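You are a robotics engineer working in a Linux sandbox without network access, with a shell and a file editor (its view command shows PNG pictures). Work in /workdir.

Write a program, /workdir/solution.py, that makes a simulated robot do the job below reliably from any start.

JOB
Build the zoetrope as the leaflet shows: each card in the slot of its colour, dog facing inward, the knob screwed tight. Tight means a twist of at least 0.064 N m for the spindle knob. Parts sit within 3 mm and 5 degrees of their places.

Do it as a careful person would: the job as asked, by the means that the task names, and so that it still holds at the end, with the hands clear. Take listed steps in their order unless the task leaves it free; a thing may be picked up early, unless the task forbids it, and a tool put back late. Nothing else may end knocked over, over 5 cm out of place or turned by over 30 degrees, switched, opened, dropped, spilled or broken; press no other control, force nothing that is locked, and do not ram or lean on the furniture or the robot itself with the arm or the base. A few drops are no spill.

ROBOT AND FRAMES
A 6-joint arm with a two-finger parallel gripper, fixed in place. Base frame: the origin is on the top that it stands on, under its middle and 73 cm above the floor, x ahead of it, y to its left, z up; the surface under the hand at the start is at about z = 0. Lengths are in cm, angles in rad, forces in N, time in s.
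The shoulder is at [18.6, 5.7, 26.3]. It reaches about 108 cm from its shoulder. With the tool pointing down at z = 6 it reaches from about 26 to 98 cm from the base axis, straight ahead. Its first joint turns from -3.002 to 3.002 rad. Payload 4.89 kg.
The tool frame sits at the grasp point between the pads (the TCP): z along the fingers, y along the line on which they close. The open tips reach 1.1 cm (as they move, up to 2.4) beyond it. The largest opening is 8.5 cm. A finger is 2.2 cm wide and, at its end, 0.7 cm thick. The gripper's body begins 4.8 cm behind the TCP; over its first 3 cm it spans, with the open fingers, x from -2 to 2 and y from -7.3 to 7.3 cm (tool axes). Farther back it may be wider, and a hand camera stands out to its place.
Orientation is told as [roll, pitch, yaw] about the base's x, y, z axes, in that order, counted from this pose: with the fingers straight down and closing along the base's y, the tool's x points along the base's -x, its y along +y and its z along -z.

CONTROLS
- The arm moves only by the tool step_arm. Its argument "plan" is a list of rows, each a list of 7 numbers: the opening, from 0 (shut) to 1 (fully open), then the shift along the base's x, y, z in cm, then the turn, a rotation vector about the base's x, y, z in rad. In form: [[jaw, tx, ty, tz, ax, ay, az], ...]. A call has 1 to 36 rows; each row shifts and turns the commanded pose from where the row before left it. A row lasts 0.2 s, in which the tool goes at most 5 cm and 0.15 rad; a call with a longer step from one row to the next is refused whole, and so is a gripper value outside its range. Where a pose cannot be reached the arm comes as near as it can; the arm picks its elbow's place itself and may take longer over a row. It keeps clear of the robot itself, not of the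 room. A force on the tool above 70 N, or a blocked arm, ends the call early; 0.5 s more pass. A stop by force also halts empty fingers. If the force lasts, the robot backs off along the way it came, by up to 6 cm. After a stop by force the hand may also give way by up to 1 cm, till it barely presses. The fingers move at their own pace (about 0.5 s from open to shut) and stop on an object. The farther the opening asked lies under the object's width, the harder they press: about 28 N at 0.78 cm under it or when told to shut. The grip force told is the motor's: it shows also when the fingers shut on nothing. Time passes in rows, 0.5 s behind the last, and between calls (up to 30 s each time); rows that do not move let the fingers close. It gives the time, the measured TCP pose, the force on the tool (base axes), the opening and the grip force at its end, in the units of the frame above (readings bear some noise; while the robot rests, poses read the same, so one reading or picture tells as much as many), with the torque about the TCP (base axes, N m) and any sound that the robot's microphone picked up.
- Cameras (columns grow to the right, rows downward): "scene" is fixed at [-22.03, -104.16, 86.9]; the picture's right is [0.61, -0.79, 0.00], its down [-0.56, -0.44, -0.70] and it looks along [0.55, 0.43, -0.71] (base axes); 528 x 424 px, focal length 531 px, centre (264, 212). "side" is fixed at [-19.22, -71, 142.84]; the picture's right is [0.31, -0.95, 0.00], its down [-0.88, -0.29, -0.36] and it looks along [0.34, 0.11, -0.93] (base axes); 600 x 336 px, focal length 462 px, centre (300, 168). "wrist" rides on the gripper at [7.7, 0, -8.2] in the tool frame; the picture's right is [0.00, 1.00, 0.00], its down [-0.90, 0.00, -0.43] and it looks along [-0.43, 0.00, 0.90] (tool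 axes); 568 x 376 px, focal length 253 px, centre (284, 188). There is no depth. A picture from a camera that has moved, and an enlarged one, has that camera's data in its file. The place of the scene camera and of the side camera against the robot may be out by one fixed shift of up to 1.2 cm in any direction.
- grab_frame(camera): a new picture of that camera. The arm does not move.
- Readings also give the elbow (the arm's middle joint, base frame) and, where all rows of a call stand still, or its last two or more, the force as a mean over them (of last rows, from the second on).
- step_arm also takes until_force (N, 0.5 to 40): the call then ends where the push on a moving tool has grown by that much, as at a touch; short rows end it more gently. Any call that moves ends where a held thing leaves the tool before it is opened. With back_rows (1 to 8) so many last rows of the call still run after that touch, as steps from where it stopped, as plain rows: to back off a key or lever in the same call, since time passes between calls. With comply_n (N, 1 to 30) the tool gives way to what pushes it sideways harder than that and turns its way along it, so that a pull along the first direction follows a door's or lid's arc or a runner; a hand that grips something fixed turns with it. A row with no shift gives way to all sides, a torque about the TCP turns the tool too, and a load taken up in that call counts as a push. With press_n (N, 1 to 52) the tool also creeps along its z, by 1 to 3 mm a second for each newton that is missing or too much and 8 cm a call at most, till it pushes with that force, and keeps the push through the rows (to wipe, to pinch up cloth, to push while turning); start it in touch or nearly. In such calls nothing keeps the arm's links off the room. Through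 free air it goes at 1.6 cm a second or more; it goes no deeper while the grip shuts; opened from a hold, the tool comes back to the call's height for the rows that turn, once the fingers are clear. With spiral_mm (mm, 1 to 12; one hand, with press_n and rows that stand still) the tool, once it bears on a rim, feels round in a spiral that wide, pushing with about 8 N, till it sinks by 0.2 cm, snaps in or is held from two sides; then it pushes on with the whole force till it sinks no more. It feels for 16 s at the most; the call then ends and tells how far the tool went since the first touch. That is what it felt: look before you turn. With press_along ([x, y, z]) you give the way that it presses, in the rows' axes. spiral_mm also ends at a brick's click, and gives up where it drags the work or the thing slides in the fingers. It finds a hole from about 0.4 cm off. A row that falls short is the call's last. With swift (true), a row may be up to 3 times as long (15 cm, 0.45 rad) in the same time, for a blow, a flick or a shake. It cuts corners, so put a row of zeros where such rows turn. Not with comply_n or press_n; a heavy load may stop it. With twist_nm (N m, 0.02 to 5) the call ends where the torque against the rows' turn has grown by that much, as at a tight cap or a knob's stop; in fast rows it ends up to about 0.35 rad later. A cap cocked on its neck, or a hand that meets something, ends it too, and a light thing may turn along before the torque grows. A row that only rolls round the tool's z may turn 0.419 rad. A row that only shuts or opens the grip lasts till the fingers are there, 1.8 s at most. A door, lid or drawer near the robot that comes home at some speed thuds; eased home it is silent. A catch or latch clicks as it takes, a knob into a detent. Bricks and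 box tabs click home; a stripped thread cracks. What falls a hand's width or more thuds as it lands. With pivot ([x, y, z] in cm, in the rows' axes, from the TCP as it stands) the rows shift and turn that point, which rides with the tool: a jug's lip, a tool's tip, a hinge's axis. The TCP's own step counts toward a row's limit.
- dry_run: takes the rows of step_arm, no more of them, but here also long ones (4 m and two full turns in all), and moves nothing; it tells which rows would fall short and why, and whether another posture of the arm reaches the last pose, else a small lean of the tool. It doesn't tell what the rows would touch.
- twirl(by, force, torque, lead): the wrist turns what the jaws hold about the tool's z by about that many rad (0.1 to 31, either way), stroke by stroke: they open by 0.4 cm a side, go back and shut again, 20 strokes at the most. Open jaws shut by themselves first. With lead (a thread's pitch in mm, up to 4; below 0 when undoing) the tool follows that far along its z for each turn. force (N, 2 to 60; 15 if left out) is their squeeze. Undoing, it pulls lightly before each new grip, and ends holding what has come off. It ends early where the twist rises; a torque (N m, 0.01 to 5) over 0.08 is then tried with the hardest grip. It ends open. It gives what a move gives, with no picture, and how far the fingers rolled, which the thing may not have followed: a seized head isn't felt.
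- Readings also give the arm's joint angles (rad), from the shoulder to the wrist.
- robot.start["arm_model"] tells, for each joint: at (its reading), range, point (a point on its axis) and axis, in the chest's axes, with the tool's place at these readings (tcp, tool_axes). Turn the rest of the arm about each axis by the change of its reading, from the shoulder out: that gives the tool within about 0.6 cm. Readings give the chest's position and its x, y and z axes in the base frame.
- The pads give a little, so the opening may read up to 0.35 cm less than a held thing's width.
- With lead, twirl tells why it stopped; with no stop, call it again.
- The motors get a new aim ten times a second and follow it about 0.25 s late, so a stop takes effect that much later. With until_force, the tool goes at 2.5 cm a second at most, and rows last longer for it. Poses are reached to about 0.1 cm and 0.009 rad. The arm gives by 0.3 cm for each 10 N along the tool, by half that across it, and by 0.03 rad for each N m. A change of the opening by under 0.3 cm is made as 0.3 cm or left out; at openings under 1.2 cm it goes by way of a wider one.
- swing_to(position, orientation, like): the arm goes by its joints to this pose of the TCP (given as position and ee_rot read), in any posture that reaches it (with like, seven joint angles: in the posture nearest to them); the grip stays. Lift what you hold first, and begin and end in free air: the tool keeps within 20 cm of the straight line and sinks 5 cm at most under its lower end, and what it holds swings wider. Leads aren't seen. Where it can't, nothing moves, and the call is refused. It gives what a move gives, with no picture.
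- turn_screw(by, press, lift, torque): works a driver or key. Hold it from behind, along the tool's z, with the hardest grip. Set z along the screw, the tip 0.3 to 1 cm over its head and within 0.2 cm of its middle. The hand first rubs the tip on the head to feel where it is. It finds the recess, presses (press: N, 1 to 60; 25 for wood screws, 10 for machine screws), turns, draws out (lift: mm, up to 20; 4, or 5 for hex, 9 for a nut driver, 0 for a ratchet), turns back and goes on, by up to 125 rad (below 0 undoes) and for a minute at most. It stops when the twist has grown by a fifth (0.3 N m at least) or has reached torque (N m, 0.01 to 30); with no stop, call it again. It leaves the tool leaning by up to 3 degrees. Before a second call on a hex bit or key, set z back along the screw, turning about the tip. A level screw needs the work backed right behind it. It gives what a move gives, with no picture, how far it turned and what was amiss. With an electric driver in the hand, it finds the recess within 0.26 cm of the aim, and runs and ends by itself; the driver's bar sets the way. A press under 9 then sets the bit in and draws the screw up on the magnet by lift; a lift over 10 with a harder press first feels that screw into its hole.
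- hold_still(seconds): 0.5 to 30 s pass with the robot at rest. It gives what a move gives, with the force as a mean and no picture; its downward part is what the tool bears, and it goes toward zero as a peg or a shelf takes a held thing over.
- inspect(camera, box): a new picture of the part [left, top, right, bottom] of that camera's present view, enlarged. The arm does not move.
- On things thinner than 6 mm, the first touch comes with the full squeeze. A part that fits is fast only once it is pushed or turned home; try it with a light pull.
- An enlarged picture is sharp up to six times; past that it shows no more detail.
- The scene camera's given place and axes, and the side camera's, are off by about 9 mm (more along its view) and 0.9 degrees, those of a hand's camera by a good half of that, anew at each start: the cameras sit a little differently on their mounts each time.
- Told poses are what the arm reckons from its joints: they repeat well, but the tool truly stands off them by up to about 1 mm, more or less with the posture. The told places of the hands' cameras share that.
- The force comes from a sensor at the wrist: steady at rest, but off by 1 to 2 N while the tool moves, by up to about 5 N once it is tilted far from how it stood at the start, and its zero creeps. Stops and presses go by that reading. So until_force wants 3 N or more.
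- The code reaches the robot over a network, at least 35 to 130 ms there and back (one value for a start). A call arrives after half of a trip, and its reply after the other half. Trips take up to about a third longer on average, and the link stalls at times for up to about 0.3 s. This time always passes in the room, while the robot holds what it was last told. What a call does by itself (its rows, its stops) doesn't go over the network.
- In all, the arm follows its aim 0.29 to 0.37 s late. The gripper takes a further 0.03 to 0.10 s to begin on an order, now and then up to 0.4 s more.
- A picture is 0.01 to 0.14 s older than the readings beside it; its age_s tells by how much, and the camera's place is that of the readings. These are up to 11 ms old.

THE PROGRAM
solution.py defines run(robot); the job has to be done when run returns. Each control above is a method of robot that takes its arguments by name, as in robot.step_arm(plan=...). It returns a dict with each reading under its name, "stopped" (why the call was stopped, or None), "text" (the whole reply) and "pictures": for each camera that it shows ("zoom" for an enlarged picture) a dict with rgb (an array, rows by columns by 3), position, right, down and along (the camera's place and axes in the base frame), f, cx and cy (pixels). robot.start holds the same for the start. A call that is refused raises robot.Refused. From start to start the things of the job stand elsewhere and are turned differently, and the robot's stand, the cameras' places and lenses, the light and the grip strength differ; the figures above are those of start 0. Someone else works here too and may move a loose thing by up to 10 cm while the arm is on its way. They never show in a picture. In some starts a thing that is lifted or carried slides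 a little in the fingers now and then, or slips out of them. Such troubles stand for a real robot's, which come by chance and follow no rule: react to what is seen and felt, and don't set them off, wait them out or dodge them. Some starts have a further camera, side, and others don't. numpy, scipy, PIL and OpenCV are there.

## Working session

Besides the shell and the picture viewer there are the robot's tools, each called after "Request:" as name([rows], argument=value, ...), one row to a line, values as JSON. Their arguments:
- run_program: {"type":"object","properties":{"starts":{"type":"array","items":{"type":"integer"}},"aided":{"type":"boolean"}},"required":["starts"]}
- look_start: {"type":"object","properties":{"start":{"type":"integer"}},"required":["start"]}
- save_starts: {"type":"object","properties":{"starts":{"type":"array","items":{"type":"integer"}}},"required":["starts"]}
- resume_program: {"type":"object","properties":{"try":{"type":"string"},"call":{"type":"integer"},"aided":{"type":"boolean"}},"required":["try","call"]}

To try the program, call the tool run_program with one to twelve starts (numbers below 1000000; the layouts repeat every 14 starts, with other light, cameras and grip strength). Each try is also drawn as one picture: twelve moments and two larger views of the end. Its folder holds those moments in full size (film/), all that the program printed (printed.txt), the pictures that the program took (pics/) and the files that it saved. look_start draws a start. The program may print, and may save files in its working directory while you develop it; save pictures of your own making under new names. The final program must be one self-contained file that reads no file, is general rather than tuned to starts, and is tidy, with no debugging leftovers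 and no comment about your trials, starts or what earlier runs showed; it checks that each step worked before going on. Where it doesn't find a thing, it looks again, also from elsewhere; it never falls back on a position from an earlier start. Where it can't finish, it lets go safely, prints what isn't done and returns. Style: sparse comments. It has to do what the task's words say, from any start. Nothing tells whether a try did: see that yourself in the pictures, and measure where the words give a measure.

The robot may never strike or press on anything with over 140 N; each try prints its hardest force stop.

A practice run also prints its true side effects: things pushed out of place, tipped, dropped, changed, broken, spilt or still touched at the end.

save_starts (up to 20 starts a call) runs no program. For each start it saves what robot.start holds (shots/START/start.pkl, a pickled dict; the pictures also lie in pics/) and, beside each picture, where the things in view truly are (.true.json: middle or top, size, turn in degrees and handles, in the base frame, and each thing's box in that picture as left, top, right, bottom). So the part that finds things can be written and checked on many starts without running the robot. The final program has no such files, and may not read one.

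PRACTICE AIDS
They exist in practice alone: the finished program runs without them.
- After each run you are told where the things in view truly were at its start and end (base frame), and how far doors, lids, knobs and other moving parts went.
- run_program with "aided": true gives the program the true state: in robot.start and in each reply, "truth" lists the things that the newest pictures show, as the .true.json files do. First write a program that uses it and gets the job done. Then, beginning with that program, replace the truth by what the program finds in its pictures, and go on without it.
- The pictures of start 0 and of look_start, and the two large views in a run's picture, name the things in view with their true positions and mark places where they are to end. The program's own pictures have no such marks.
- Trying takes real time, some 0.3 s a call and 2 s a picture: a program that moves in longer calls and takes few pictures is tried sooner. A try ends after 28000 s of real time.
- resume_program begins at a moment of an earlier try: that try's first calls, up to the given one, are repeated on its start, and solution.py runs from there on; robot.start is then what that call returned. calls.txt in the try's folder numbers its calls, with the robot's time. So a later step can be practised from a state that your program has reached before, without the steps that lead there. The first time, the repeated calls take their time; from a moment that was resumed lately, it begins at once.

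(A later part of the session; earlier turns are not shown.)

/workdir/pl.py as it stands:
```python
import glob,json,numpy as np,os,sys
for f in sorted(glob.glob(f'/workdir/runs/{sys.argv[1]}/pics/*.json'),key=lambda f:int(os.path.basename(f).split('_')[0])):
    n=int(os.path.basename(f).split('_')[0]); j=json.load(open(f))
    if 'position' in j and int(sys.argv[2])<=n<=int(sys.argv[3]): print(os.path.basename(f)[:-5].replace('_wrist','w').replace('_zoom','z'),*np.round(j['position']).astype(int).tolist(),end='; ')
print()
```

View /tmp/a.png

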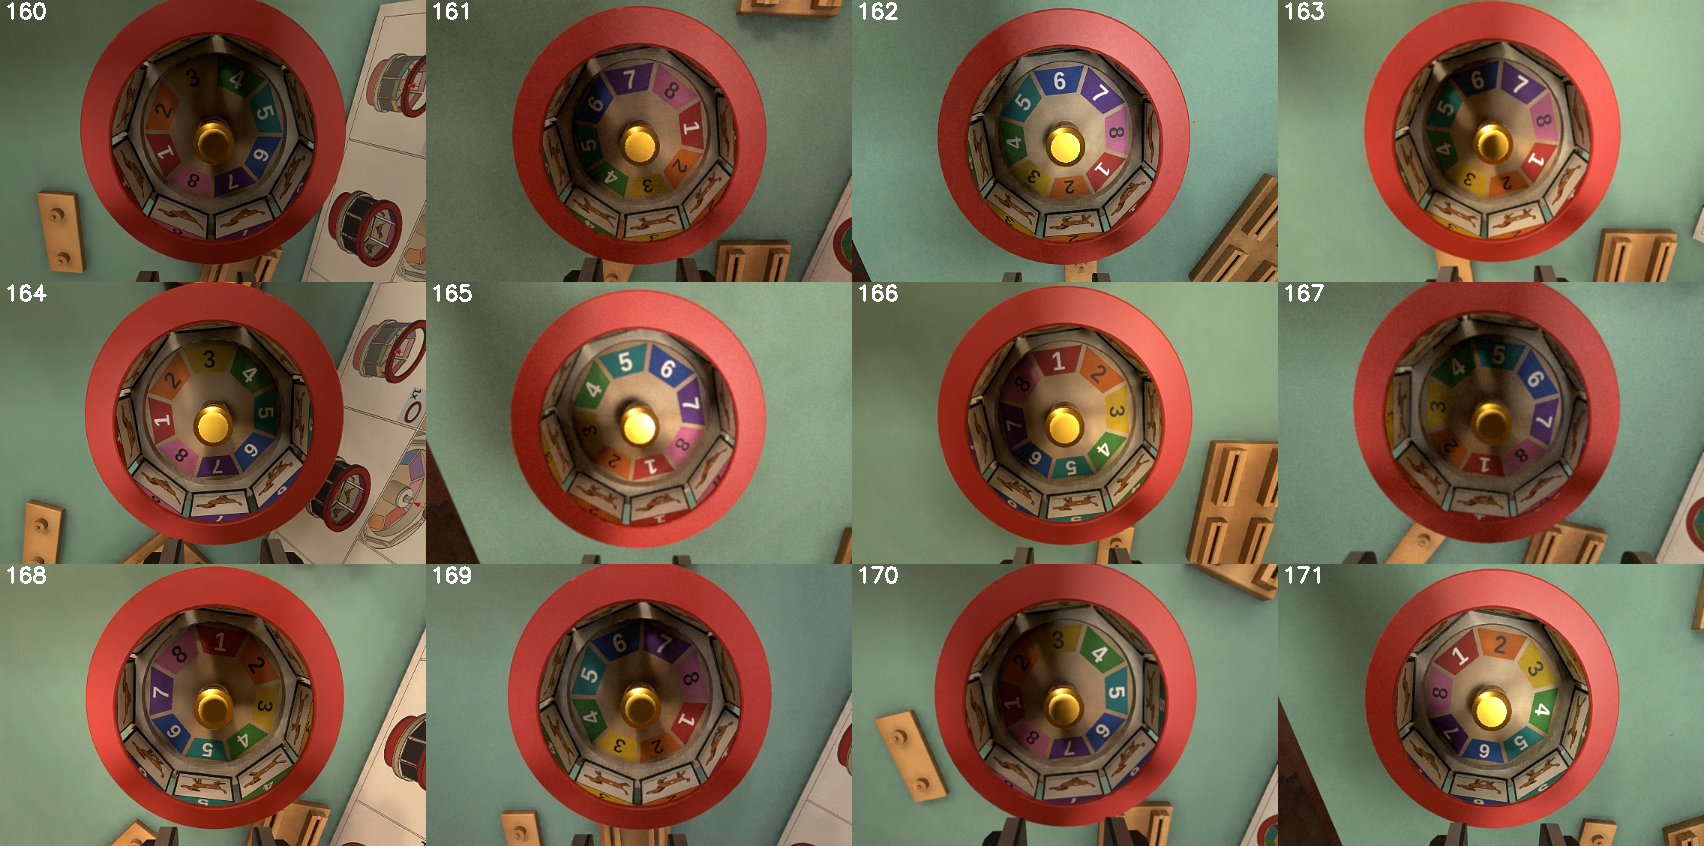

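View /workdir/runs/071_start167/film.png

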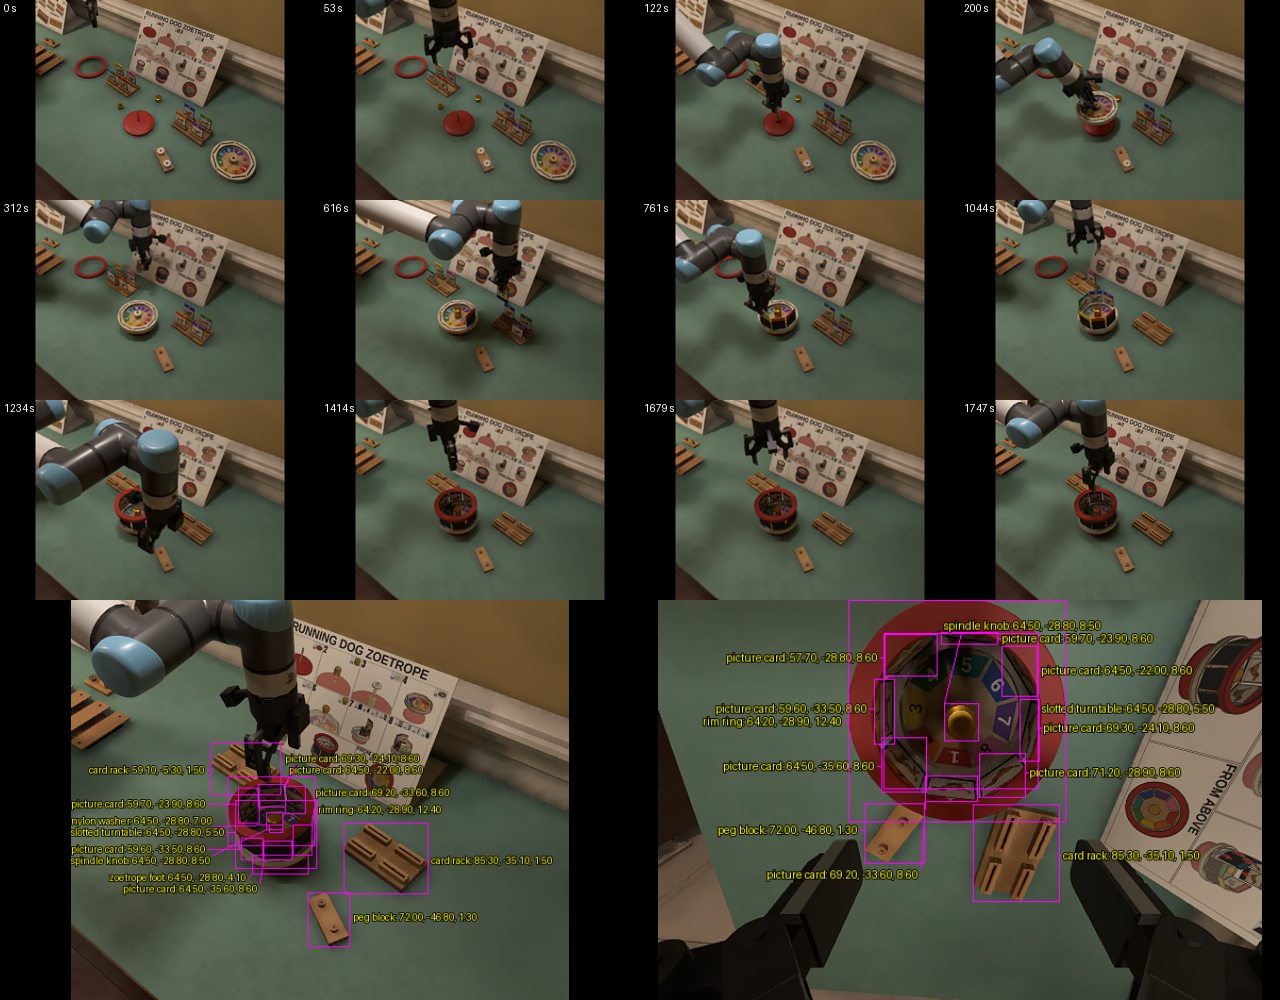

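```bash
cd /workdir && grep -n "def \|^class " solution.py | sed -n '1,200p' | awk -F: '{printf "%s:%s; ", $1, $2} END {print ""}' | sed 's/  */ /g' | cut -c1-7000
```

```text
17:class Trouble(Exception); 21:def vec(xy, z); 25:def heading(a); 29:def bearing(v); 33:def norm(v); 37:def wrap(a, period=2 * PI); 41:def grid(*spans); 47:def turn(rotvec); 51:def rotvec(matrix); 55:def attitude(yaw, lean=(0.0, 0.0)); 60:def yaw_and_lean(axes); 66:def tip_reach(opening); 71:class Pose; 72: def __init__(self, at, axes=None); 76: def world(self, points); 79: def local(self, points); 82: def __mul__(self, other); 85: def inverse(self); 88: def nudged(self, d); 93: def yaw(self); 97:def standing(xy, z=0.0, yaw=0.0); 101:def raised(pose, by); 105:def swung(pose, xy, angle); 110:class View; 113: def __init__(self, picture, gains=1.0); 125: def project(self, points); 129: def on_level(self, pixels, z); 134: def scale(self, point); 138: def block(self, corners); 143: def shows(self, pixels, margin=1); 148: def sample(self, pixels); 154:def box(x, y, z); 158:def drum(radius, z0, z1, sides=16); 162:def finger_bodies(opening); 172:class Arm; 175: def __init__(self, robot); 187: def note(self, reply); 197: def mid_yaw(self, xy); 202: def roll(self, xy, yaw); 205: def pose(self, xy, z, roll=0.0, lean=(0.0, 0.0)); 210: def radius(self, xy); 213: def outward(self, xy); 216: def wrist_joints(self, tool); 223: def follow(self, poses, **options); 239: def path(self, goal, step, start=None); 258: def rows(self, poses); 262: def strain(self, xy); 269: def awkwardness(self, places); 275: def can_reach(self, goals, spare=0.8); 285: def move(self, goal, step=4.0, **options); 289: def go(self, goal, step=4.0, **options); 293: def trim(self, goal); 302: def shift(self, d, step=2.0, **options); 306: def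 sink(self, z, step=0.5, force=5.0); 310: def rise(self, z, step=3.0); 313: def come_forward(self, z); 321: def jaws(self, opening); 326: def look(self, points=None); 347:def fall(strips, kind); 349: def drop(level); 367:def circle(radius, z, kind, inward=False, count=72); 373:def segment(a, b, outward, kind, count=10); 378:def silhouette(profile, eye, kind, inward=False, count=72); 391:def trace(view, pose, outline, reach); 421:def solve(misfit, start, spread, tolerance); 434:def edge_misfit(view, pose, marks); 439:def fit(views, shape, guess, spread, reaches); 447: def misfit(d); 457:def likeliest(view, shape, poses, handicaps=0.0); 484:def foot_shape(eye); 488:def collar_shape(eye); 492:def knob_shape(eye); 496:def near_collar_shape(eye); 500:def seated_collar_shape(eye); 505:def near_knob_shape(eye); 509:def washer_shape(eye, kind="white"); 514:def shaded_washer_shape(eye); 518:def ring_shape(eye); 523:def sector(k); 527:def sector_shape(eye); 538:def slot(k); 543:def card_outline(low, high, eye, kind); 563:def band_shape(eye); 567:def card_shape(eye); 571:def held_card_shape(eye); 578:def carried(shape, pose); 584:class Part; 587: def __init__(self, name, shape, held_shape, radius, tall, width, tips, rest=0.0); 591: def hull(self, margin=0.0); 616:def chroma(colours); 621:def material(colours); 626:def white_balance(views); 634:class Plan; 637: def __init__(self, view, middle, half, z, cell); 647: def share(self, mask, inner, outer); 655: def peaks(self, score, least, apart); 664:def blobs(view, mask, z); 677:def spot_foot(view, middle, half); 683:def spot_ring(view, middle, half); 690:def dial(view, pose); 710:def spot_turntable(view, middle, half, z=0.0); 719:def spot_small(view); 741:def band_colour(views, pose); 752:def brassy(colours, lack); 758:def patch_misfit(views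, belongs, point); 768: def misfit(corners); 775:def fit_fallen_brass(part, views, xy); 777: def placed(x); 781: def misfits(x); 798:def fit_card(card, views, rough); 820:def card_signs(view, card); 830:def fit_fallen_card(card, views, xy); 832: def agreement(points, sign); 862:def levelled(views, pose, quality); 876:def fit_held_card(view, card, held, knocked); 905:def fit_hold(view, part, held); 927:def hand_points(opening); 929: def patch(x, y, z); 938:class Bench; 943: def __init__(self, middle); 948: def note(self, view); 970: def real(self, sighting); 975: def inland(self, mask); 978: def inward(self, xy); 985: def headroom(self, points); 990: def best(self, part); 992: def merit(group); 1003: def forget(self, part, pose, reach=3.5); 1006: def move(self, part, pose, new_pose); 1010: def rule_out(self, part, pose, reach=2.0); 1014: def vacate(self, corners); 1020: def openness(self, xy, radius); 1025: def clearings(self, part, handicaps); 1036: def obstacles(self, xy, spare); 1046:def gaps(tool, hand, obstacles); 1054:def clearance(tool, hand, obstacles); 1059:def crowding(tool, hand, obstacles); 1071:def grip_pose(part, point, yaw, lean=0.0); 1078:def either_way(grip); 1082:def edge_grips(part, pose, angle, share=0.78); 1093:def face_grips(pose); 1103:def uphill(pose); 1109:def set_down_pose(part, grip); 1121:class Builder; 1122: def __init__(self, robot); 1132: def lowest(self, tool); 1139: def clear(self, tool); 1144: def within_reach(self, tool); 1154: def headroom(self, tools); 1162: def travel(self, goal); 1173: def obstacles(self, xy, spare); 1180: def wrist_is_free(self, tool); 1182: def least_height(joint); 1189: def choose(self, options, most=40); 1191: def tried(pose); 1201: def find_foot(self); 1218: def fixed_views(self); 1222: def refind_foot(self, z=LOOK_HEIGHT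 + 4); 1235: def calibrate(self); 1247: def placed(x); 1257: def misfits(d); 1268: def prepare(self); 1275: def survey(self); 1281: def note(self, view); 1289: def overlook(self, xy, z=LOOK_HEIGHT, roll=0.0); 1304: def look(self, points=None); 1310: def search(self, part); 1327: def locate(self, part); 1345: def measure(self, part, rough); 1365: def measure_stand(self); 1377: def view_stand(self, pose_for); 1389: def leanings(self, spots, leans=LEANS); 1395: def plan_grip(self, part, pose, leans=LEANS); 1414: def take(self, part, pose, grip); 1423: def take_lightly(self, part, pose, grip); 1437: def lift(self, part, pose, grip, opening=0.0); 1449: def holds(self); 1453: def check_hold(self); 1457: def pick(self, part); 1490: def draw_near(self, pose, over_rim); 1502: def measure_hold(self, knocked=False); 1512: def holding(self, pose); 1516: def underside(self); 1519: def lower(self, z, step, force); 1525: def release(self); 1531: def recover(self); 1549: def spot_fallen(self, part, near); 1564: def stand_up(self, part, rough); 1597: def plan_stray_grip(self, part, pose); 1620: def plan_clearing(self, part, grip, near); 1640: def plan_placing(self, z, rolls=ROLLS[1; 1654: def over_spindle(self, yaw, aside=(0.0, 0.0)); 1656: def tool(z); 1667: def thread(self, part, seat); 1684: def threaded(self, part, seat); 1700: def clasp(self, part, grip); 1709: def make_room(self, part, pose); 1711: def gap(middle); 1741: def fit_knob(self); 1755: def stroke(self, angle, step, **options); 
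```

```bash
cd /workdir && grep -n "ring" src/f_build.py | head -60
```

```text
122:        """Whether the arm's wrist, which a leaning tool brings low, stays above what may stand round it."""
235:        home = arm.axis + 58 * heading(float(np.clip(bearing(start - arm.axis), -1.2, 1.2)))
237:            pose = arm.pose(at, z, roll if norm(at - xy) < 5 else arm.roll(at, bearing(xy - at) + roll / 5))
262:            for angle in np.arange(8) * PI / 4 + bearing(self.arm.outward(self.foot.at)):
436:        angles = bearing(arm.outward(pose.at)) + np.array(sorted(np.linspace(-1.35, 1.35, 9), key=abs))
525:            place = self.plan_clearing(part, pose.inverse() * grip, xy)
563:    def plan_clearing(self, part, grip, near):
567:        for xy in itertools.islice(self.bench.clearings(part, handicaps), 30):
598:        """Brings the held part just above the spindle's tip."""
874:    def set_ring(self):
884:        print("ring at", self.underside())  # dev
888:    def ring_sits(self):
892:        pose, quality = fit([view], ring_shape, seat, (1, 1, 0.5, 0.05, 0.05, 0), (0.8, 0.4, 0.2, 0.1))
893:        print("   ring check", np.round(pose.at - seat.at, 2), np.round(np.degrees(pose.axes[:2, 2]), 1), quality)  # dev
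920:                 ("the ring", self.set_ring, self.ring_sits)]
```

```bash
cd /workdir && sed -n 800,985p src/f_build.py; sed -n 516,523p solution.py; python pl.py 071_start167 0 1000 | wc -l
```

```text
            pose = self.clear(Pose(UP * z, self.arm.pose(self.foot.at, 0).axes if axes is None else axes))
            eye, ray = pose.world(self.arm.mount.at), pose.axes @ [-0.15, 0.0, 1.0]
            aimed_at = eye - ray * (eye[2] - TURNTABLE_SEAT) / ray[2]
            return self.within_reach(Pose(pose.at + vec(self.foot.at - aimed_at, 0), pose.axes))

        self.view_stand(tool)

    def spin(self, k):
        """Turns the turntable a little by its rim at an empty slot."""
        arm = self.arm
        self.view_wheel()
        place = self.wheel * slot(k)
        yaw = place.yaw + (PI if abs(arm.roll(place.at, place.yaw)) > PI / 2 else 0)
        grip = Pose(vec(place.world([0, -0.1, 0]), TURNTABLE_SEAT + 1.3 + tip_reach(2.0)), attitude(yaw))
        arm.opening = 3.6
        self.travel(raised(grip, 1.5))
        arm.trim(raised(grip, 1.5))
        if not arm.sink(grip.at[2], 0.3, 5.0) or abs(arm.jaws(1.8) - 1.9) > 0.4:
            raise Trouble("the fingers did not get hold of the turntable's rim")
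        angle = math.copysign(0.36, arm.roll(place.at, yaw))
        arm.follow([swung(arm.aim, self.foot.at, angle * t) for t in np.linspace(0.1, 1, 10)], until_force=12.0)
        self.wheel = swung(self.wheel, self.foot.at, angle)
        self.release()
        self.view_wheel()

    def set_card(self, k):
        arm, card = self.arm, CARDS[k]
        self.top = TURNTABLE_SEAT + SLOT_FLOOR + CARD_TALL
        for _ in range(4):
            pose = self.find_card(k)
            grip = pose and self.plan_card(card, pose, self.wheel * slot(k))
            if grip:
                break
            if pose:
                self.spin(k)
        else:
            raise Trouble(f"found no way to take the {card.name}")
        arm.opening = 2.0
        self.travel(raised(grip, card.tall - card.tips + 1.0))
        self.take(card, pose, grip)
        mouth = TURNTABLE_SEAT + SLOT_TOP
        for tried, (x, y) in enumerate(PROBES[:10]):
            self.view_wheel(self.holding(self.wheel * slot(k)).axes)
            self.measure_hold(knocked=tried > 0)
            place = (self.wheel * slot(k)).nudged([1.5 * x, y, 0, 0, 0, 0])
            arm.trim(self.clear(self.holding(place)))
            self.brought.add(card)
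            if self.lower(mouth + 0.7, 0.5, 4.0):
                arm.trim(self.holding(raised(place, SLOT_TOP - SLOT_FLOOR + 0.6)))
                if self.lower(mouth - 0.85, 0.1, 7.0) and self.lower(place.at[2] - 1.0, 0.1, 4.0):
                    continue
            if self.underside() > mouth - 0.75:
                self.measure_hold()
            if self.underside() < mouth - 0.75:
                return self.release()
            print(f"  the {card.name} stopped {self.underside() - place.at[2]:.1f} cm above its seat")
        raise Trouble(f"the {card.name} does not go in")

    def card_stands(self, k):
        """Whether a card is seen to be in its slot."""
        def seated(pose):
            print("   card check", k, pose and np.round(place.local(pose.at), 2))  # dev
            return pose is not None and norm(pose.at - place.at) < 0.4 and norm(rotvec(pose.axes @ place.axes.T)) < 0.08

        card, yaw = CARDS[k], (self.wheel * slot(k)).yaw
        if card not in self.brought:
            return False
        self.view_wheel(attitude(yaw + (PI if abs(self.arm.roll(self.foot.at, yaw)) > PI / 2 else 0)))
        place = self.wheel * slot(k)
        view = self.look(place.world(card.hull(1.0)))
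        return seated(fit_card(card, [view], place)) or seated(self.measure_card(card, place))

    # Ring

    def set_ring(self):
        arm = self.arm
        self.view_wheel()
        self.pick(RING)
        self.measure_hold()
        yaw = self.plan_placing(RING_SEAT)
        self.travel(self.holding(standing(self.foot.at, self.top + 1.5, yaw)))
        self.measure_hold()
        arm.trim(self.holding(standing(self.foot.at, self.top + 0.6, yaw)))
        self.lower(RING_SEAT - 0.3, 0.08, 4.0)
        print("ring at", self.underside())  # dev
        self.top = RING_SEAT + RING.tall + 0.8
        self.release()

    def ring_sits(self):
        self.view_wheel(z=24.0)
        seat = raised(self.foot, RING_SEAT)
        view = self.look(seat.world(RING.hull(1.0)))
        pose, quality = fit([view], ring_shape, seat, (1, 1, 0.5, 0.05, 0.05, 0), (0.8, 0.4, 0.2, 0.1))
        print("   ring check", np.round(pose.at - seat.at, 2), np.round(np.degrees(pose.axes[:2, 2]), 1), quality)  # dev
        return quality > 0.5 and norm(pose.at - seat.at) < 0.35

    def attempt(self, name, step, check, *arguments):
        """Tries a step until it is seen to be done; tells whether it is."""
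        self.stray, self.tried = None, []
        for _ in range(8):
            try:
                try:
                    step(*arguments)
                except self.faults as trouble:
                    print(f"Trouble with {name}: {trouble}")
                    self.recover()
                if check(*arguments):
                    return True
            except self.faults as trouble:
                print(f"Trouble with {name}: {trouble}")
        return False

    def build(self):
        steps = [("the foot", self.prepare, lambda: self.bench is not None),
                 ("the collar", self.thread, self.threaded, COLLAR, FOOT_TOP),
                 ("the first washer", self.thread, self.threaded, WASHER, COLLAR_TOP),
                 ("the turntable", self.thread, self.threaded, TURNTABLE, TURNTABLE_SEAT),
                 ("the second washer", self.thread, self.threaded, WASHER, HUB_TOP),
                 ("the knob", self.fit_knob, lambda: self.tight),
                 *[(f"the {card.name}", self.set_card, self.card_stands, k) for k, card in enumerate(CARDS)],
                 ("the ring", self.set_ring, self.ring_sits)]
        for done, step in enumerate(steps):
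            if not self.attempt(*step):
                print("Not done:", ", ".join(name for name, *_ in steps[done:]))
                break
        else:
            print("The zoetrope is built.")
        with contextlib.suppress(*self.faults):
            self.arm.rise(LOOK_HEIGHT + 4)


def run(robot):
    Builder(robot).build()


def ring_shape(eye):
    return [silhouette([(8.09, 0.0), (8.09, 1.3)], eye, "red"),
            silhouette([(6.31, 0.72), (6.26, 1.24)], eye, "red", True)]


def sector(k):
1
```

```bash
cd /workdir && sed -n 340,482p solution.py; cat pl.py pv.py
```

```text
            view = View(self.robot.inspect(camera="wrist", box=frame)["pictures"]["zoom"], self.gains)
        view.tool, view.eye = self.tool, lens.eye
        for body in finger_bodies(self.width):
            view.block(self.tool.world(body))
        return view


def fall(strips, kind):
    """How strongly the colour changes from a part to its outside along strips across its edge."""
    def drop(level):
        return (level[:, :-4] + level[:, 1:-3] - level[:, 3:-1] - level[:, 4:]) / 2

    r, g, b = np.moveaxis(strips, -1, 0)
    total = r + g + b + 20
    if kind == "red":
        return drop((r - g) / total)
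    if kind == "brass":
        return drop((0.65 * r + 0.35 * g - b) / total)
    if kind == "white":
        return drop(0.25 * np.log(b + 12))
    if kind == "any":
        return 0.25 * np.linalg.norm(drop(np.log(strips + 25)), axis=-1)
    half = strips.shape[1] // 2
    inner, outer = np.median(strips[:, :half], (0, 1)), np.median(strips[:, half:], (0, 1))
    return drop(strips @ (inner - outer)) * 2 / (norm(inner - outer) * (inner + outer).sum() + 1e-6)


def circle(radius, z, kind, inward=False, count=72):
    a = np.arange(count) * 2 * PI / count
    out = np.stack([np.cos(a), np.sin(a), 0 * a], 1)
    return out * radius + UP * z, np.cross(UP, out), -out if inward else out, kind


def segment(a, b, outward, kind, count=10):
    points = np.linspace(a, b, count)
    return points, np.tile(np.subtract(b, a) / norm(np.subtract(b, a)), (count, 1)), np.tile(outward, (count, 1)), kind


def silhouette(profile, eye, kind, inward=False, count=72):
    """The rim of a turned part as seen from `eye`; the profile lists (radius, height)."""
    out, along, _, _ = circle(1.0, 0.0, kind, count=count)
    profile = np.array(profile, float)
    rings = out[:, None] * profile[:, :1] + UP * profile[:, 1:]
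    normal = np.cross(along[:, None], rings - eye)
    normal /= np.linalg.norm(normal, axis=-1, keepdims=True)
    normal *= np.sign(np.sum(normal * out[:, None], -1, keepdims=True)) * (-1 if inward else 1)
    overhang = np.einsum("aik,aijk->aij", normal, rings[:, None] - rings[:, :, None]).max(-1)
    pick = np.arange(count), overhang.argmin(1)
    return rings[pick], along, normal[pick], kind


def trace(view, pose, outline, reach):
    """Looks for each edge of an outline within `reach`; gives points, pixels found, normals and the number sought."""
    found, sought = [(np.zeros((0, 3)), np.zeros((0, 2)), np.zeros((0, 2)))], 0
    for points, along, outward, kind in outline:
        world = pose.world(points)
        pixels = view.project(world)
        keep = view.shows(pixels, 3)
        if not keep.any():
            continue
        points, world, pixels = points[keep], world[keep], pixels[keep]
        tangent = view.project(world + 0.01 * along[keep] @ pose.axes.T) - pixels
        tangent /= np.linalg.norm(tangent, axis=1, keepdims=True) + 1e-12
        normal = tangent[:, ::-1] * [1, -1]
        outside = view.project(world + 0.01 * outward[keep] @ pose.axes.T) - pixels
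        normal *= np.sign(np.sum(normal * outside, 1))[:, None]
        span = max(reach * view.scale(world.mean(0)), 2.5)
        steps = np.arange(-math.ceil(span) - 3, math.ceil(span) + 4)
        strip = view.sample(pixels[:, None, None] + steps[:, None, None] * normal[:, None, None]
                            + np.arange(-2, 3)[:, None] * tangent[:, None, None]).mean(2)
        change = fall(strip, kind)
        steps = steps[2:-2]
        best = (change * (1 - 0.4 * (steps / steps[-1]) ** 2))[:, 1:-1].argmax(1) + 1
        before, peak, after = (change[np.arange(len(best)), best + k] for k in (-1, 0, 1))
        offset = steps[best] + np.clip((before - after) / np.minimum(2 * (before + after - 2 * peak), -1e-9), -1, 1)
        good = (peak > 0.03) & (np.abs(offset) < steps[-1] - 0.5)
        found.append((points[good], (pixels + offset[:, None] * normal)[good], normal[good]))
        sought += len(pixels)
    return (*(np.concatenate(part) for part in zip(*found)), sought)


def solve(misfit, start, spread, tolerance):
    """Robust Gauss-Newton; `spread` is each unknown's prior deviation from zero, 0 to hold it."""
    x, spread = np.array(start, float), np.array(spread, float)
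    free = np.flatnonzero(spread)
    for _ in range(6):
        r = misfit(x) / tolerance
        jacobian = np.stack([(misfit(x + 1e-4 * np.eye(len(x))[i]) / tolerance - r) / 1e-4 for i in free], 1)
        weighted = jacobian.T / (1 + r ** 2) ** 1.5
        x[free] -= np.linalg.solve(weighted @ jacobian + np.diag(spread[free] ** -2.0),
                                   weighted @ r + x[free] * spread[free] ** -2.0)
    return x


def edge_misfit(view, pose, marks):
    points, pixels, normals, _ = marks
    return np.sum((view.project(pose.world(points)) - pixels) * normals, 1) / view.scale(pose.at)


def fit(views, shape, guess, spread, reaches):
    """Fits a shape's edges in pictures; gives its pose and the share of the edges that agree."""
    x, pose = np.zeros(6), guess
    for reach in reaches:
        marks = [trace(v, pose, shape(pose.local(v.eye.at)), reach) for v in views]
        if sum(len(m[0]) for m in marks) < 8:
            return guess, 0.0

        def misfit(d):
            moved = guess.nudged(d)
            return np.concatenate([edge_misfit(v, moved, m) for v, m in zip(views, marks)])

        x = solve(misfit, x, spread, max(reach / 3, 0.02))
        pose = guess.nudged(x)
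    limit = max(0.04, 1.2 / views[0].scale(pose.at))
    return pose, float(np.sum(np.abs(misfit(x)) < limit)) / sum(m[3] for m in marks)


def likeliest(view, shape, poses, handicaps=0.0):
    """Of many poses, the one whose outline runs best along edges of the picture."""
    middle = poses[len(poses) // 2]
    outline = shape(middle.local(view.eye.at))
    points, along = (np.concatenate([edge[k] for edge in outline]) for k in (0, 1))
    blur = max(1.0, 0.035 * view.scale(middle.at))
    shades = cv2.GaussianBlur(np.log(view.smooth + 25), (0, 0), blur)
    slopes = [cv2.Sobel(shades, cv2.CV_32F, *d) * blur / 8 for d in ((1, 0), (0, 1))]
    at, axes = np.array([p.at for p in poses]), np.array([p.axes for p in poses])
    pixels, ahead = (view.project(np.einsum("pij,nj->pni", axes, q) + at[:, None])
                     for q in (points, points + 0.01 * along))
    tangent = (ahead - pixels) / (np.linalg.norm(ahead - pixels, axis=-1, keepdims=True) + 1e-12)
    du, dv = (cv2.remap(s, pixels.astype(np.float32), None, cv2.INTER_LINEAR) for s in slopes)
    across = np.linalg.norm(du * tangent[..., 1:] - dv * tangent[..., :1], axis=-1)
    astray = np.linalg.norm(du * tangent[..., :1] + dv * tangent[..., 1:], axis=-1)
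    strength = np.maximum(across - 2 * astray, 0)
    score = np.where(view.shows(pixels), strength / (strength + 0.06), 0.15).mean(1)
    return poses[int((score - handicaps).argmax())]


SPINDLE_TOP = 8.2
TIGHT = 0.064
SLOT_RADIUS, SLOT_FLOOR, SLOT_TOP = 6.79, 0.6, 2.0
CARD_HALF, CARD_THICK, CARD_TALL, CARD_BAND = 2.5, 0.3, 7.8, 1.65
CARD_TOP = box(np.linspace(-CARD_HALF, CARD_HALF, 6), (0.0,), (CARD_TALL,))

import glob,json,numpy as np,os,sys
for f in sorted(glob.glob(f'/workdir/runs/{sys.argv[1]}/pics/*.json'),key=lambda f:int(os.path.basename(f).split('_')[0])):
    n=int(os.path.basename(f).split('_')[0]); j=json.load(open(f))
    if 'position' in j and int(sys.argv[2])<=n<=int(sys.argv[3]): print(os.path.basename(f)[:-5].replace('_wrist','w').replace('_zoom','z'),*np.round(j['position']).astype(int).tolist(),end='; ')
print()
# pv.py run out cols n1 n2 ... : montage of the program's own pictures
import sys,glob,cv2,numpy as np
run,out,cols=sys.argv[1:4]; cols=int(cols); ims=[]
for n in sys.argv[4:]:
    f=glob.glob(f'runs/{run}/pics/{int(n):03d}_*.png')[0]
    im=cv2.resize(np.clip(cv2.imread(f)*1.25,0,255).astype(np.uint8),(480,318)); cv2.putText(im,n,(4,16),0,0.6,(255,255,255),2); ims.append(im)
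while len(ims)%cols: ims.append(0*ims[0])
cv2.imwrite(out,np.vstack([np.hstack(ims[i:i+cols]) for i in range(0,len(ims),cols)]))
```

```bash
cd /workdir && ls runs/071_start167/pics | wc -l; ls runs/071_start167/pics/*.png | sed 's/.*\///' | sort -n | tail -3; grep -n "" runs/071_start167/calls.txt | awk 'NR>=880 && NR<=990' | cut -c1-60 | awk '{printf "%s | ", $0}' | sed 's/[0-9]*:\([0-9]* \)/\1/g' | cut -c1-4500
```

```text
576
1458_wrist.png
1464_zoom.png
1465_zoom.png
880 1166.7 s grab_frame | 881 1166.9 s dry_run | 882 1170.4 s step_arm | 883 1170.5 s grab_frame | 884 1170.7 s grab_frame | 885 1170.8 s grab_frame | 886 1171.1 s dry_run | 887 1175.5 s step_arm | 888 1175.5 s grab_frame | 889 1175.8 s dry_run | 890 1177.9 s step_arm | 891 1178.0 s grab_frame | 892 1178.2 s dry_run | 893 1180.3 s step_arm | 894 1180.6 s grab_frame | 895 1180.8 s dry_run | 896 1183.0 s step_arm | 897 1183.0 s grab_frame | 898 1183.3 s dry_run | 899 1191.2 s step_arm | 900 1193.3 s step_arm | 901 1193.4 s grab_frame | 902 1193.7 s dry_run | 903 1196.0 s step_arm | 904 1196.0 s grab_frame | 905 1196.3 s dry_run | 906 1198.4 s step_arm | 907 1198.5 s grab_frame | 908 1198.7 s dry_run | 909 1201.1 s step_arm | 910 1201.1 s grab_frame | 911 1201.4 s dry_run | 912 1201.4 s dry_run | 913 1201.5 s dry_run | 914 1201.6 s dry_run | 915 1201.6 s dry_run | 916 1201.7 s dry_run | 917 1204.0 s step_arm | 918 1204.1 s grab_frame | 919 1204.3 s dry_run | 920 1209.9 s step_arm | 921 1209.9 s grab_frame | 922 1210.2 s dry_run | 923 1218.1 s step_arm | 924 1221.6 s step_arm | 925 1221.7 s grab_frame | 926 1221.9 s dry_run | 927 1224.2 s step_arm | 928 1224.3 s grab_frame | 929 1224.5 s dry_run | 930 1226.9 s step_arm | 931 1226.9 s grab_frame | 932 1227.2 s dry_run | 933 1227.2 s dry_run | 934 1227.3 s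 dry_run | 935 1227.3 s dry_run | 936 1230.7 s step_arm | 937 1230.8 s grab_frame | 938 1232.2 s step_arm | 939 1233.6 s step_arm | 940 1234.9 s step_arm | 941 1235.0 s dry_run | 942 1237.6 s step_arm | 943 1237.7 s inspect | 944 1237.8 s inspect | 945 1237.9 s dry_run | 946 1239.3 s step_arm | 947 1239.3 s inspect | 948 1239.5 s dry_run | 949 1244.2 s step_arm | 950 1244.3 s grab_frame | 951 1244.5 s dry_run | 952 1248.1 s step_arm | 953 1248.1 s grab_frame | 954 1248.3 s dry_run | 955 1251.7 s step_arm | 956 1251.8 s grab_frame | 957 1252.0 s dry_run | 958 1255.5 s step_arm | 959 1255.6 s grab_frame | 960 1255.8 s grab_frame | 961 1255.9 s grab_frame | 962 1256.2 s dry_run | 963 1260.6 s step_arm | 964 1260.6 s grab_frame | 965 1260.8 s dry_run | 966 1263.1 s step_arm | 967 1263.2 s grab_frame | 968 1263.4 s dry_run | 969 1265.6 s step_arm | 970 1265.6 s grab_frame | 971 1265.9 s dry_run | 972 1268.0 s step_arm | 973 1268.0 s grab_frame | 974 1268.3 s dry_run | 975 1276.2 s step_arm | 976 1278.3 s step_arm | 977 1278.4 s grab_frame | 978 1278.6 s dry_run | 979 1281.0 s step_arm | 980 1281.0 s grab_frame | 981 1281.3 s dry_run | 982 1283.4 s step_arm | 983 1283.5 s grab_frame | 984 1283.7 s dry_run | 985 1286.0 s step_arm | 986 1286.1 s grab_frame | 987 1286.3 s dry_run | 988 1286.4 s dry_run | 989 1286.4 s dry_run | 990 1286.5 s dry_run | 
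```

```bash
cd /workdir && sed -n 815,880p runs/071_start167/calls.txt | awk '{printf "%s:%s ", $1, substr($4,1,4)}'; echo; ls runs/071_start167/pics/*zoom.png | sed 's/.*\///' | sort -n | tail -32 | tr '\n' ' '; ls runs/071_start167/pics/*.png | sed 's/.*\///' | sort -n | awk -F_ '$1>860 && $1<950' | tr '\n' ' '
```

```text
815:step 816:step 817:step 818:step 819:step 820:step 821:step 822:step 823:step 824:step 825:step 826:step 827:step 828:dry_ 829:step 830:insp 831:insp 832:dry_ 833:step 834:insp 835:dry_ 836:step 837:grab 838:dry_ 839:step 840:step 841:insp 842:step 843:step 844:step 845:step 846:step 847:step 848:step 849:step 850:step 851:step 852:grab 853:dry_ 854:step 855:step 856:step 857:grab 858:step 859:step 860:step 861:step 862:step 863:step 864:step 865:dry_ 866:step 867:insp 868:insp 869:dry_ 870:step 871:insp 872:dry_ 873:step 874:grab 875:dry_ 876:step 877:grab 878:dry_ 879:step 880:grab 
823_zoom.png 849_zoom.png 853_zoom.png 870_zoom.png 871_zoom.png 888_zoom.png 889_zoom.png 892_zoom.png 899_zoom.png 925_zoom.png 926_zoom.png 929_zoom.png 1003_zoom.png 1004_zoom.png 1007_zoom.png 1080_zoom.png 1081_zoom.png 1084_zoom.png 1156_zoom.png 1157_zoom.png 1160_zoom.png 1233_zoom.png 1234_zoom.png 1237_zoom.png 1310_zoom.png 1311_zoom.png 1314_zoom.png 1387_zoom.png 1388_zoom.png 1391_zoom.png 1464_zoom.png 1465_zoom.png 870_zoom.png 871_zoom.png 888_zoom.png 889_zoom.png 892_zoom.png 895_wrist.png 899_zoom.png 910_wrist.png 915_wrist.png 925_zoom.png 926_zoom.png 929_zoom.png 933_wrist.png 936_wrist.png 939_wrist.png 942_wrist.png 943_scene.png 944_side.png 947_wrist.png 
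```

```bash
cd /workdir && python pv.py 071_start167 /tmp/a.png 4 895 899 910 915 925 926 929 1007 1314 1391 1464 1465; sed -n 110,153p solution.py; sed -n 326,345p solution.py
```

```text
class View:
    """A picture with its camera."""

    def __init__(self, picture, gains=1.0):
        self.rgb = picture["rgb"]
        self.f = float(picture["f"])
        self.centre = np.array([picture["cx"], picture["cy"]], float) - 0.5
        axes = Rotation.from_matrix(np.array([picture[k] for k in ("right", "down", "along")]).T).as_matrix()
        self.eye = Pose(picture["position"], axes)
        self.tool = None
        self.size = np.array(self.rgb.shape[1::-1])
        balanced = np.where(self.rgb > 248, self.rgb, np.minimum(self.rgb * gains, 255))
        self.smooth = cv2.GaussianBlur(balanced.astype(np.float32), (0, 0), 0.8)
        self.cover = np.zeros(self.rgb.shape[:2], np.uint8)

    def project(self, points):
        q = self.eye.local(points)
        return self.centre + self.f * q[..., :2] / np.maximum(q[..., 2:], 1e-3)

    def on_level(self, pixels, z):
        q = (np.asarray(pixels, float) - self.centre) / self.f
        ray = np.concatenate([q, np.ones_like(q[..., :1])], -1) @ self.eye.axes.T
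        return self.eye.at + ray * (z - self.eye.at[2]) / np.minimum(ray[..., 2:], -1e-3)

    def scale(self, point):
        """Pixels per cm at a point."""
        return self.f / max(self.eye.local(point)[2], 1e-3)

    def block(self, corners):
        """Marks a convex body as standing in the way."""
        hull = cv2.convexHull(np.clip(self.project(corners), -2e4, 2e4).round().astype(np.int32))
        cv2.fillConvexPoly(self.cover, hull, 1)

    def shows(self, pixels, margin=1):
        p = np.clip(pixels.round(), 0, self.size - 1).astype(int)
        inside = np.all((pixels >= margin) & (pixels <= self.size - 1 - margin), -1)
        return inside & (self.cover[p[..., 1], p[..., 0]] == 0)

    def sample(self, pixels):
        grid = np.asarray(pixels, np.float32).reshape(len(pixels), -1, 2)
        colours = cv2.remap(self.smooth, grid, None, cv2.INTER_LINEAR, borderMode=cv2.BORDER_REPLICATE)
        return colours.reshape(*np.shape(pixels)[:-1], 3)


    def look(self, points=None):
        """A wrist picture, enlarged onto the given points, with the fingers masked."""
        lens = self.lens
        lens.eye = self.tool * self.mount
        half = lens.size / 2
        if points is not None:
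            pixels = np.clip(lens.project(points), 0, lens.size)
            low, high = pixels.min(0), pixels.max(0)
            half = half * np.clip(((high - low) / lens.size).max(), 1 / 6, 1)
        if half[0] > 0.47 * lens.size[0]:
            view = View(self.robot.grab_frame(camera="wrist")["pictures"]["wrist"], self.gains)
        else:
            middle = np.clip((low + high) / 2, half, lens.size - half)
            frame = [int(round(v)) for v in (*(middle - half), *(middle + half))]
            view = View(self.robot.inspect(camera="wrist", box=frame)["pictures"]["zoom"], self.gains)
        view.tool, view.eye = self.tool, lens.eye
        for body in finger_bodies(self.width):
            view.block(self.tool.world(body))
        return view
```

View /tmp/a.png

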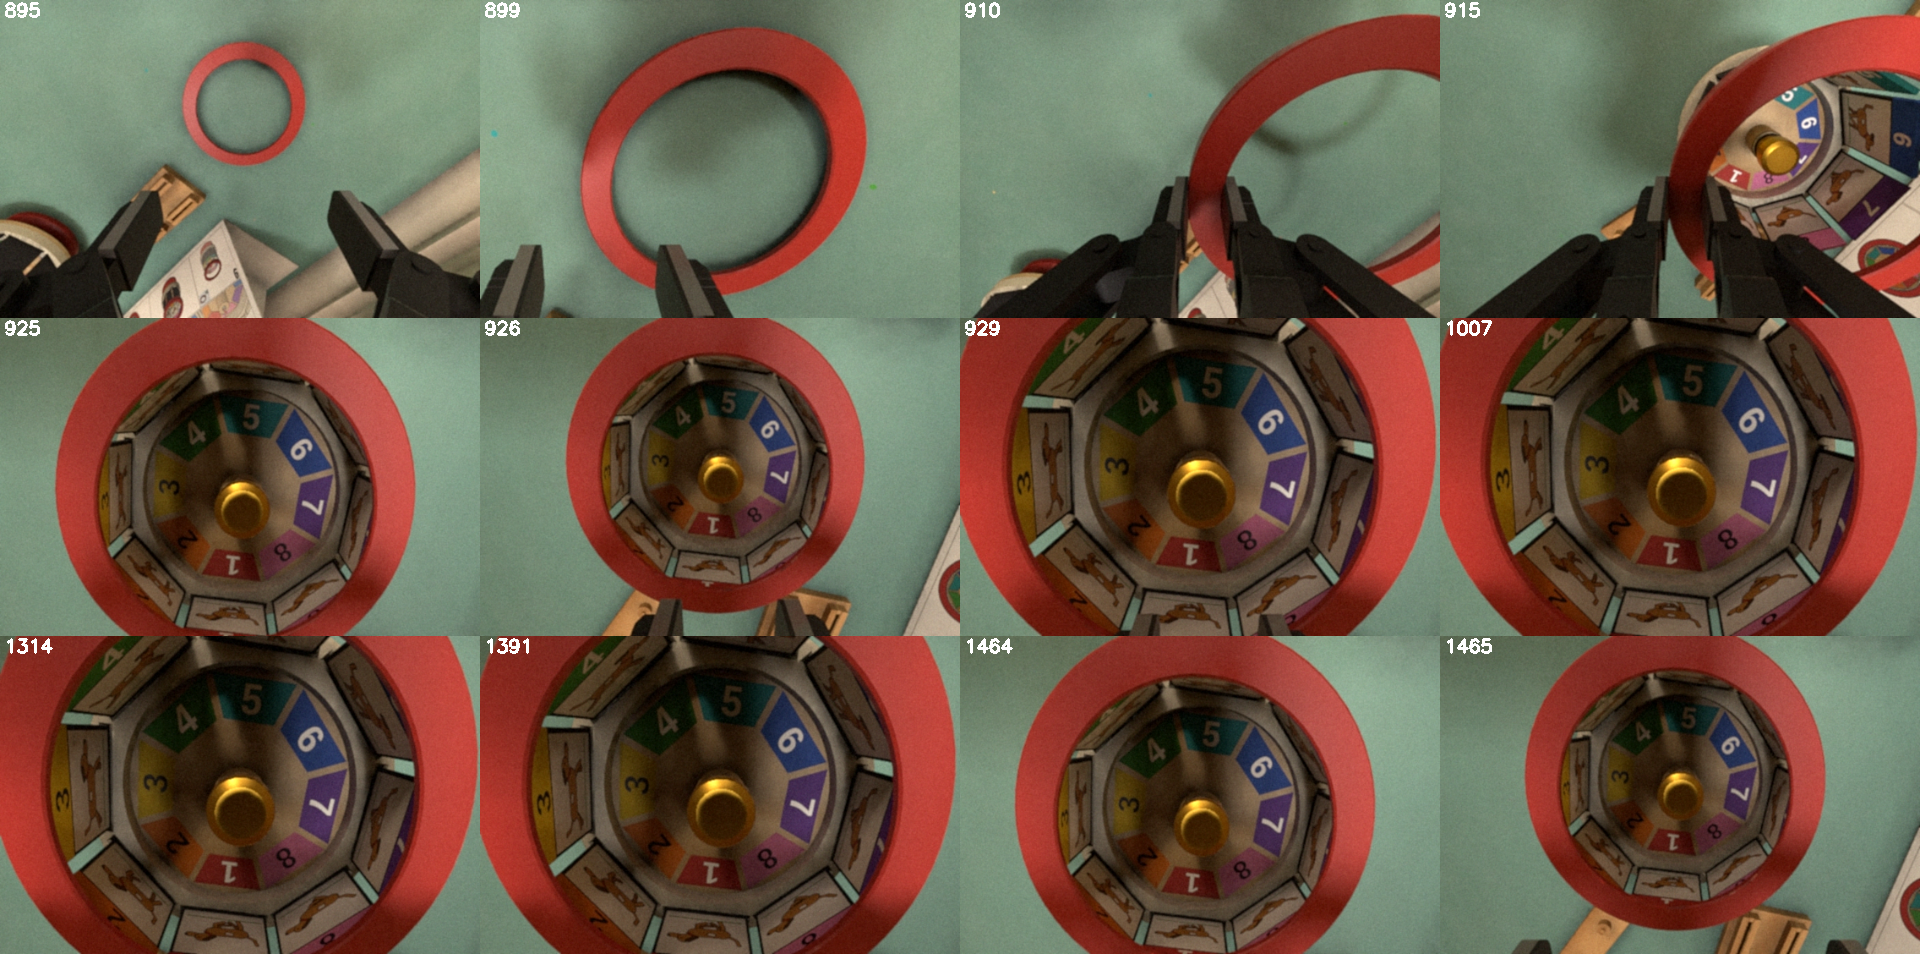

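```bash
cd /workdir && cat mk.sh; cat src/z_dev.py; ls src; cat src/x_crowd.py | head -70
```

```text
#!/bin/bash
cd /workdir; cat src/a_base.py src/b_arm.py src/c_fit.py src/d_parts.py src/e_spot.py src/f_build.py > solution.py
if [ "$1" = final ]; then sed -i '/  # dev$/d' solution.py; else cat src/z_dev.py >> solution.py; fi
python -c "import ast;ast.parse(open('solution.py').read())"; python -m pyflakes solution.py 2>/dev/null | head


# ---- development logging ----
import pickle, inspect as _inspect, time as _time
np.set_printoptions(precision=2, suppress=True, linewidth=200)
LOG, STATE = [], {"calls": 0, "t": 0, "truth": {}}
_print = print
_dev = open("dev.txt", "w")
def print(*a, **k):
    _print(f"[{STATE['calls']} {STATE['t']:.0f}s]", *a, **k, flush=True, file=_dev)
    if str(a[0]).startswith(("Not done", "The zoe")): _print(*a)
class Spy:
    def __init__(s, robot): s.robot = robot; s.start = robot.start; s.Refused = robot.Refused
    def __getattr__(s, n):
        f = getattr(s.robot, n)
        def g(**k):
            r = f(**k); STATE["calls"] += 1; STATE["t"] = r.get("time_s", STATE["t"])
            for t in r.get("truth", []): STATE["truth"].setdefault(t["name"], {})
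            if "truth" in r and r.get("pictures"): STATE["last"] = r["truth"]
            extra = [l for l in r["text"].split("\n") if n == "step_arm" and not l.startswith(("time_s", "position", "ee_rot", "wrist_force", "mean force", "torque", "width", "finger_force", "joint", "elbow", "chest", "truth", "stops so far"))]
            if STATE["calls"] > 1500 + STATE.get("extra", 0): raise RuntimeError("too long")
            if extra: print("   !", [e[:70] for e in extra], r["position"], "F", r["wrist_force"], "w", r["width"])
            return r
        return g
_look = Arm.look
def look(self, points=None):
    v = _look(self, points); v.call = STATE["calls"]
    v.entry = dict(w=self.width, call=v.call, truth=STATE.get("last"), fits=[])
    tag = "/".join(f.function for f in _inspect.stack(0)[1:5] if f.function not in ("look", "g", "wrapped"))
    LOG.append((tag, dict(rgb=v.rgb, f=v.f, cx=v.centre[0] + .5, cy=v.centre[1] + .5, position=v.eye.at, right=v.eye.axes[:, 0], down=v.eye.axes[:, 1], along=v.eye.axes[:, 2]), (v.tool.at, v.tool.axes), v.entry))
    return v
Arm.look = look
_fit = fit
def fit(views, shape, guess, spread, reaches):
    p, q = _fit(views, shape, guess, spread, reaches)
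    for v in views:
        v.entry["fits"].append((q, np.vstack([p.world(o[0]) for o in shape(p.local(v.eye.at))])))
    if len(views) < 3: print("     fit", shape.__name__, p.at, f"q={q:.2f}")
    return p, q
def wrap_method(name, after=None):
    f = getattr(Builder, name)
    def wrapped(self, *a, **k):
        before = self.held
        if not after: print(" >", name, *[getattr(x, "name", getattr(x, "at", x)) for x in a if not callable(x)])
        r = f(self, *a, **k)
        if after: after(self, before, r, a)
        return r
    setattr(Builder, name, wrapped)
_recover = Builder.recover
def recover(self):
    part = self.part
    _recover(self)
    if part:
        self.overlook(self.arm.tool.at)
        for t in STATE.get("last", []):
            if norm(np.array(t["centre"][:2]) - self.arm.tool.at[:2]) < 16: print("   NOTE after", part.name, "|", t["name"], t["centre"], t["tilt"]) if (t["tilt"] > 1 or part.name.split()[-1] in t["name"] and "card" not in t["name"]) else 0
Builder.recover = recover
def _held(self, before, r, a):
    d = before.inverse() * self.held
    print("     hold change", self.held.at - before.at, np.degrees(rotvec(self.held.axes @ before.axes.T)), "w", self.arm.width)
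    LOG[-1][3]["held"] = (self.held.at, self.held.axes); LOG[-1][3]["held0"] = (before.at, before.axes); LOG[-1][3]["part"] = self.part.name
    if STATE.get("last"):
        p = self.arm.tool * self.held
        mid = p.world([0, 0, {"turntable": 1.4}.get(self.part.name, self.part.tall / 2)])
        t = min(STATE["last"], key=lambda t: norm(t["centre"] - mid)); print("     truth", t["name"], t["centre"] - mid, "tilt", t["tilt"], "mine", round(np.degrees(math.acos(min(1, p.axes[2, 2]))), 1))
for n in ("thread", "fit_knob", "set_card", "set_ring", "search", "survey", "refind_foot", "draw_near", "spin", "recover", "take", "stand_up", "take_lightly"): wrap_method(n)
wrap_method("plan_stray_grip", lambda s, b, r, a: print("   edge grip", r[1].at, r[1].axes[:, 2], r[0].local(r[1].at)))
wrap_method("lift", lambda s, b, r, a: print("   lifted", s.arm.width, s.arm.reply["finger_force"]))
wrap_method("plan_clearing", lambda s, b, r, a: print("   clearing", r.at, r.axes[2], yaw_and_lean((r * a[1]).axes)))
wrap_method("threaded", lambda s, b, r, a: print("   threaded", a[0].name, r))
wrap_method("measure_hold", _held)
wrap_method("lower", lambda s, b, r, a: print("     lower", np.round(a[0], 2), r, round(s.underside(), 2), s.arm.force))
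wrap_method("locate", lambda s, b, r, a: print("   located", a[0].name, r.at, round(np.degrees(r.yaw))))
wrap_method("plan_grip", lambda s, b, r, a: print("   grip", r and (r.at, round(s.arm.roll(r.at, yaw_and_lean(r.axes)[0]), 2), yaw_and_lean(r.axes)[1])))
wrap_method("calibrate", lambda s, b, r, a: print("   calibrated", s.foot.at, s.arm.mount.at))
def run(robot):
    t0 = _time.process_time()
    try: Builder(Spy(robot)).build()
    except Exception:
        import traceback; print(traceback.format_exc()); _print("CRASH")
    finally:
        print("cpu", round(_time.process_time() - t0))
        pickle.dump(LOG, open("log.pkl", "wb"))
a_base.py
b_arm.py
c_fit.py
d_parts.py
e_spot.py
f_build.py
x_brass.py
x_crowd.py
x_data.py
x_drop.py
x_drop2.py
x_drop3.py
x_geo.py
x_phys.py
x_probe.py
x_resume.py
x_t.py
x_tight.py
z_dev.py

STATE["extra"] = 2000
_prepare = Builder.prepare
def prepare(self):
    _prepare(self)
    if STATE.get("crowded"): return
    STATE["crowded"] = 1
    things = {}
    for tag, pic, t, k in LOG:
        for th in k.get("truth") or []: things[(th["name"], *np.round(np.array(th["centre"][:2]) / 3))] = th
    things = [t for t in things.values() if "foot" not in t["name"] and "picture" not in t["name"] and "washer" not in t["name"]]
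    def gap(t, xy):
        d = xy - np.array(t["centre"][:2])
        if "rack" in t["name"] or "block" in t["name"] or "leaflet" in t["name"]:
            y = math.radians(t["yaw"]); l = np.abs([d @ heading(y), d @ heading(y + PI / 2)])
            return norm(np.maximum(l - np.array(t["size"][:2]) / 2, 0)) - 6.4
        return norm(d) - t["size"][0] / 2 - 6.4
    wanted = WANT[int(round(self.foot.at[0] * 7)) % len(WANT)]
    best = None
    for t in things:
        for a in np.arange(72) * PI / 36:
            for s in np.arange(0.5, 10.1, 0.25):
                xy = self.foot.at[:2] + s * heading(a)
                if min(gap(o, xy) for o in things) < 0.9 or cv2.pointPolygonTest(self.bench.outline, tuple(xy), True) < 7: break
                if not 38 < self.arm.radius(xy) < 72: break
                aim = norm(xy - t["centre"][:2])
                c = gap(t, xy) + 0.1 * aim + 3 * (wanted not in t["name"]) + 9 * any(n in t["name"] for n in ("collar", "leaflet", "turntable"))
                if best is None or c < best[0]: best = c, t, xy
    _, t, xy = best
    _print("CROWD", t["name"], round(gap(t, xy), 1), np.round(xy - self.foot.at[:2], 1))
    arm = self.arm; way = vec(xy - self.foot.at[:2], 0); yaw = bearing(way) + PI / 2
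    yaw += PI if abs(arm.roll(self.foot.at, yaw)) > PI / 2 else 0
    grip = Pose(vec(self.foot.at, 6.0), attitude(yaw)); arm.opening = 3.0
    self.travel(grip); arm.jaws(0.0); arm.shift(way, 0.25); print("dragged", arm.force); self.release()
    self.bench = None; self.foot = standing(xy)
    _prepare(self)
Builder.prepare = prepare
_pr = print
def print(*a, **k):
    _pr(*a, **k)
    if str(a[0]).strip().startswith(("slid", "Trouble")): _print(*a)
WANT = ("knob", "block", "rack", "ring", "rack")
```

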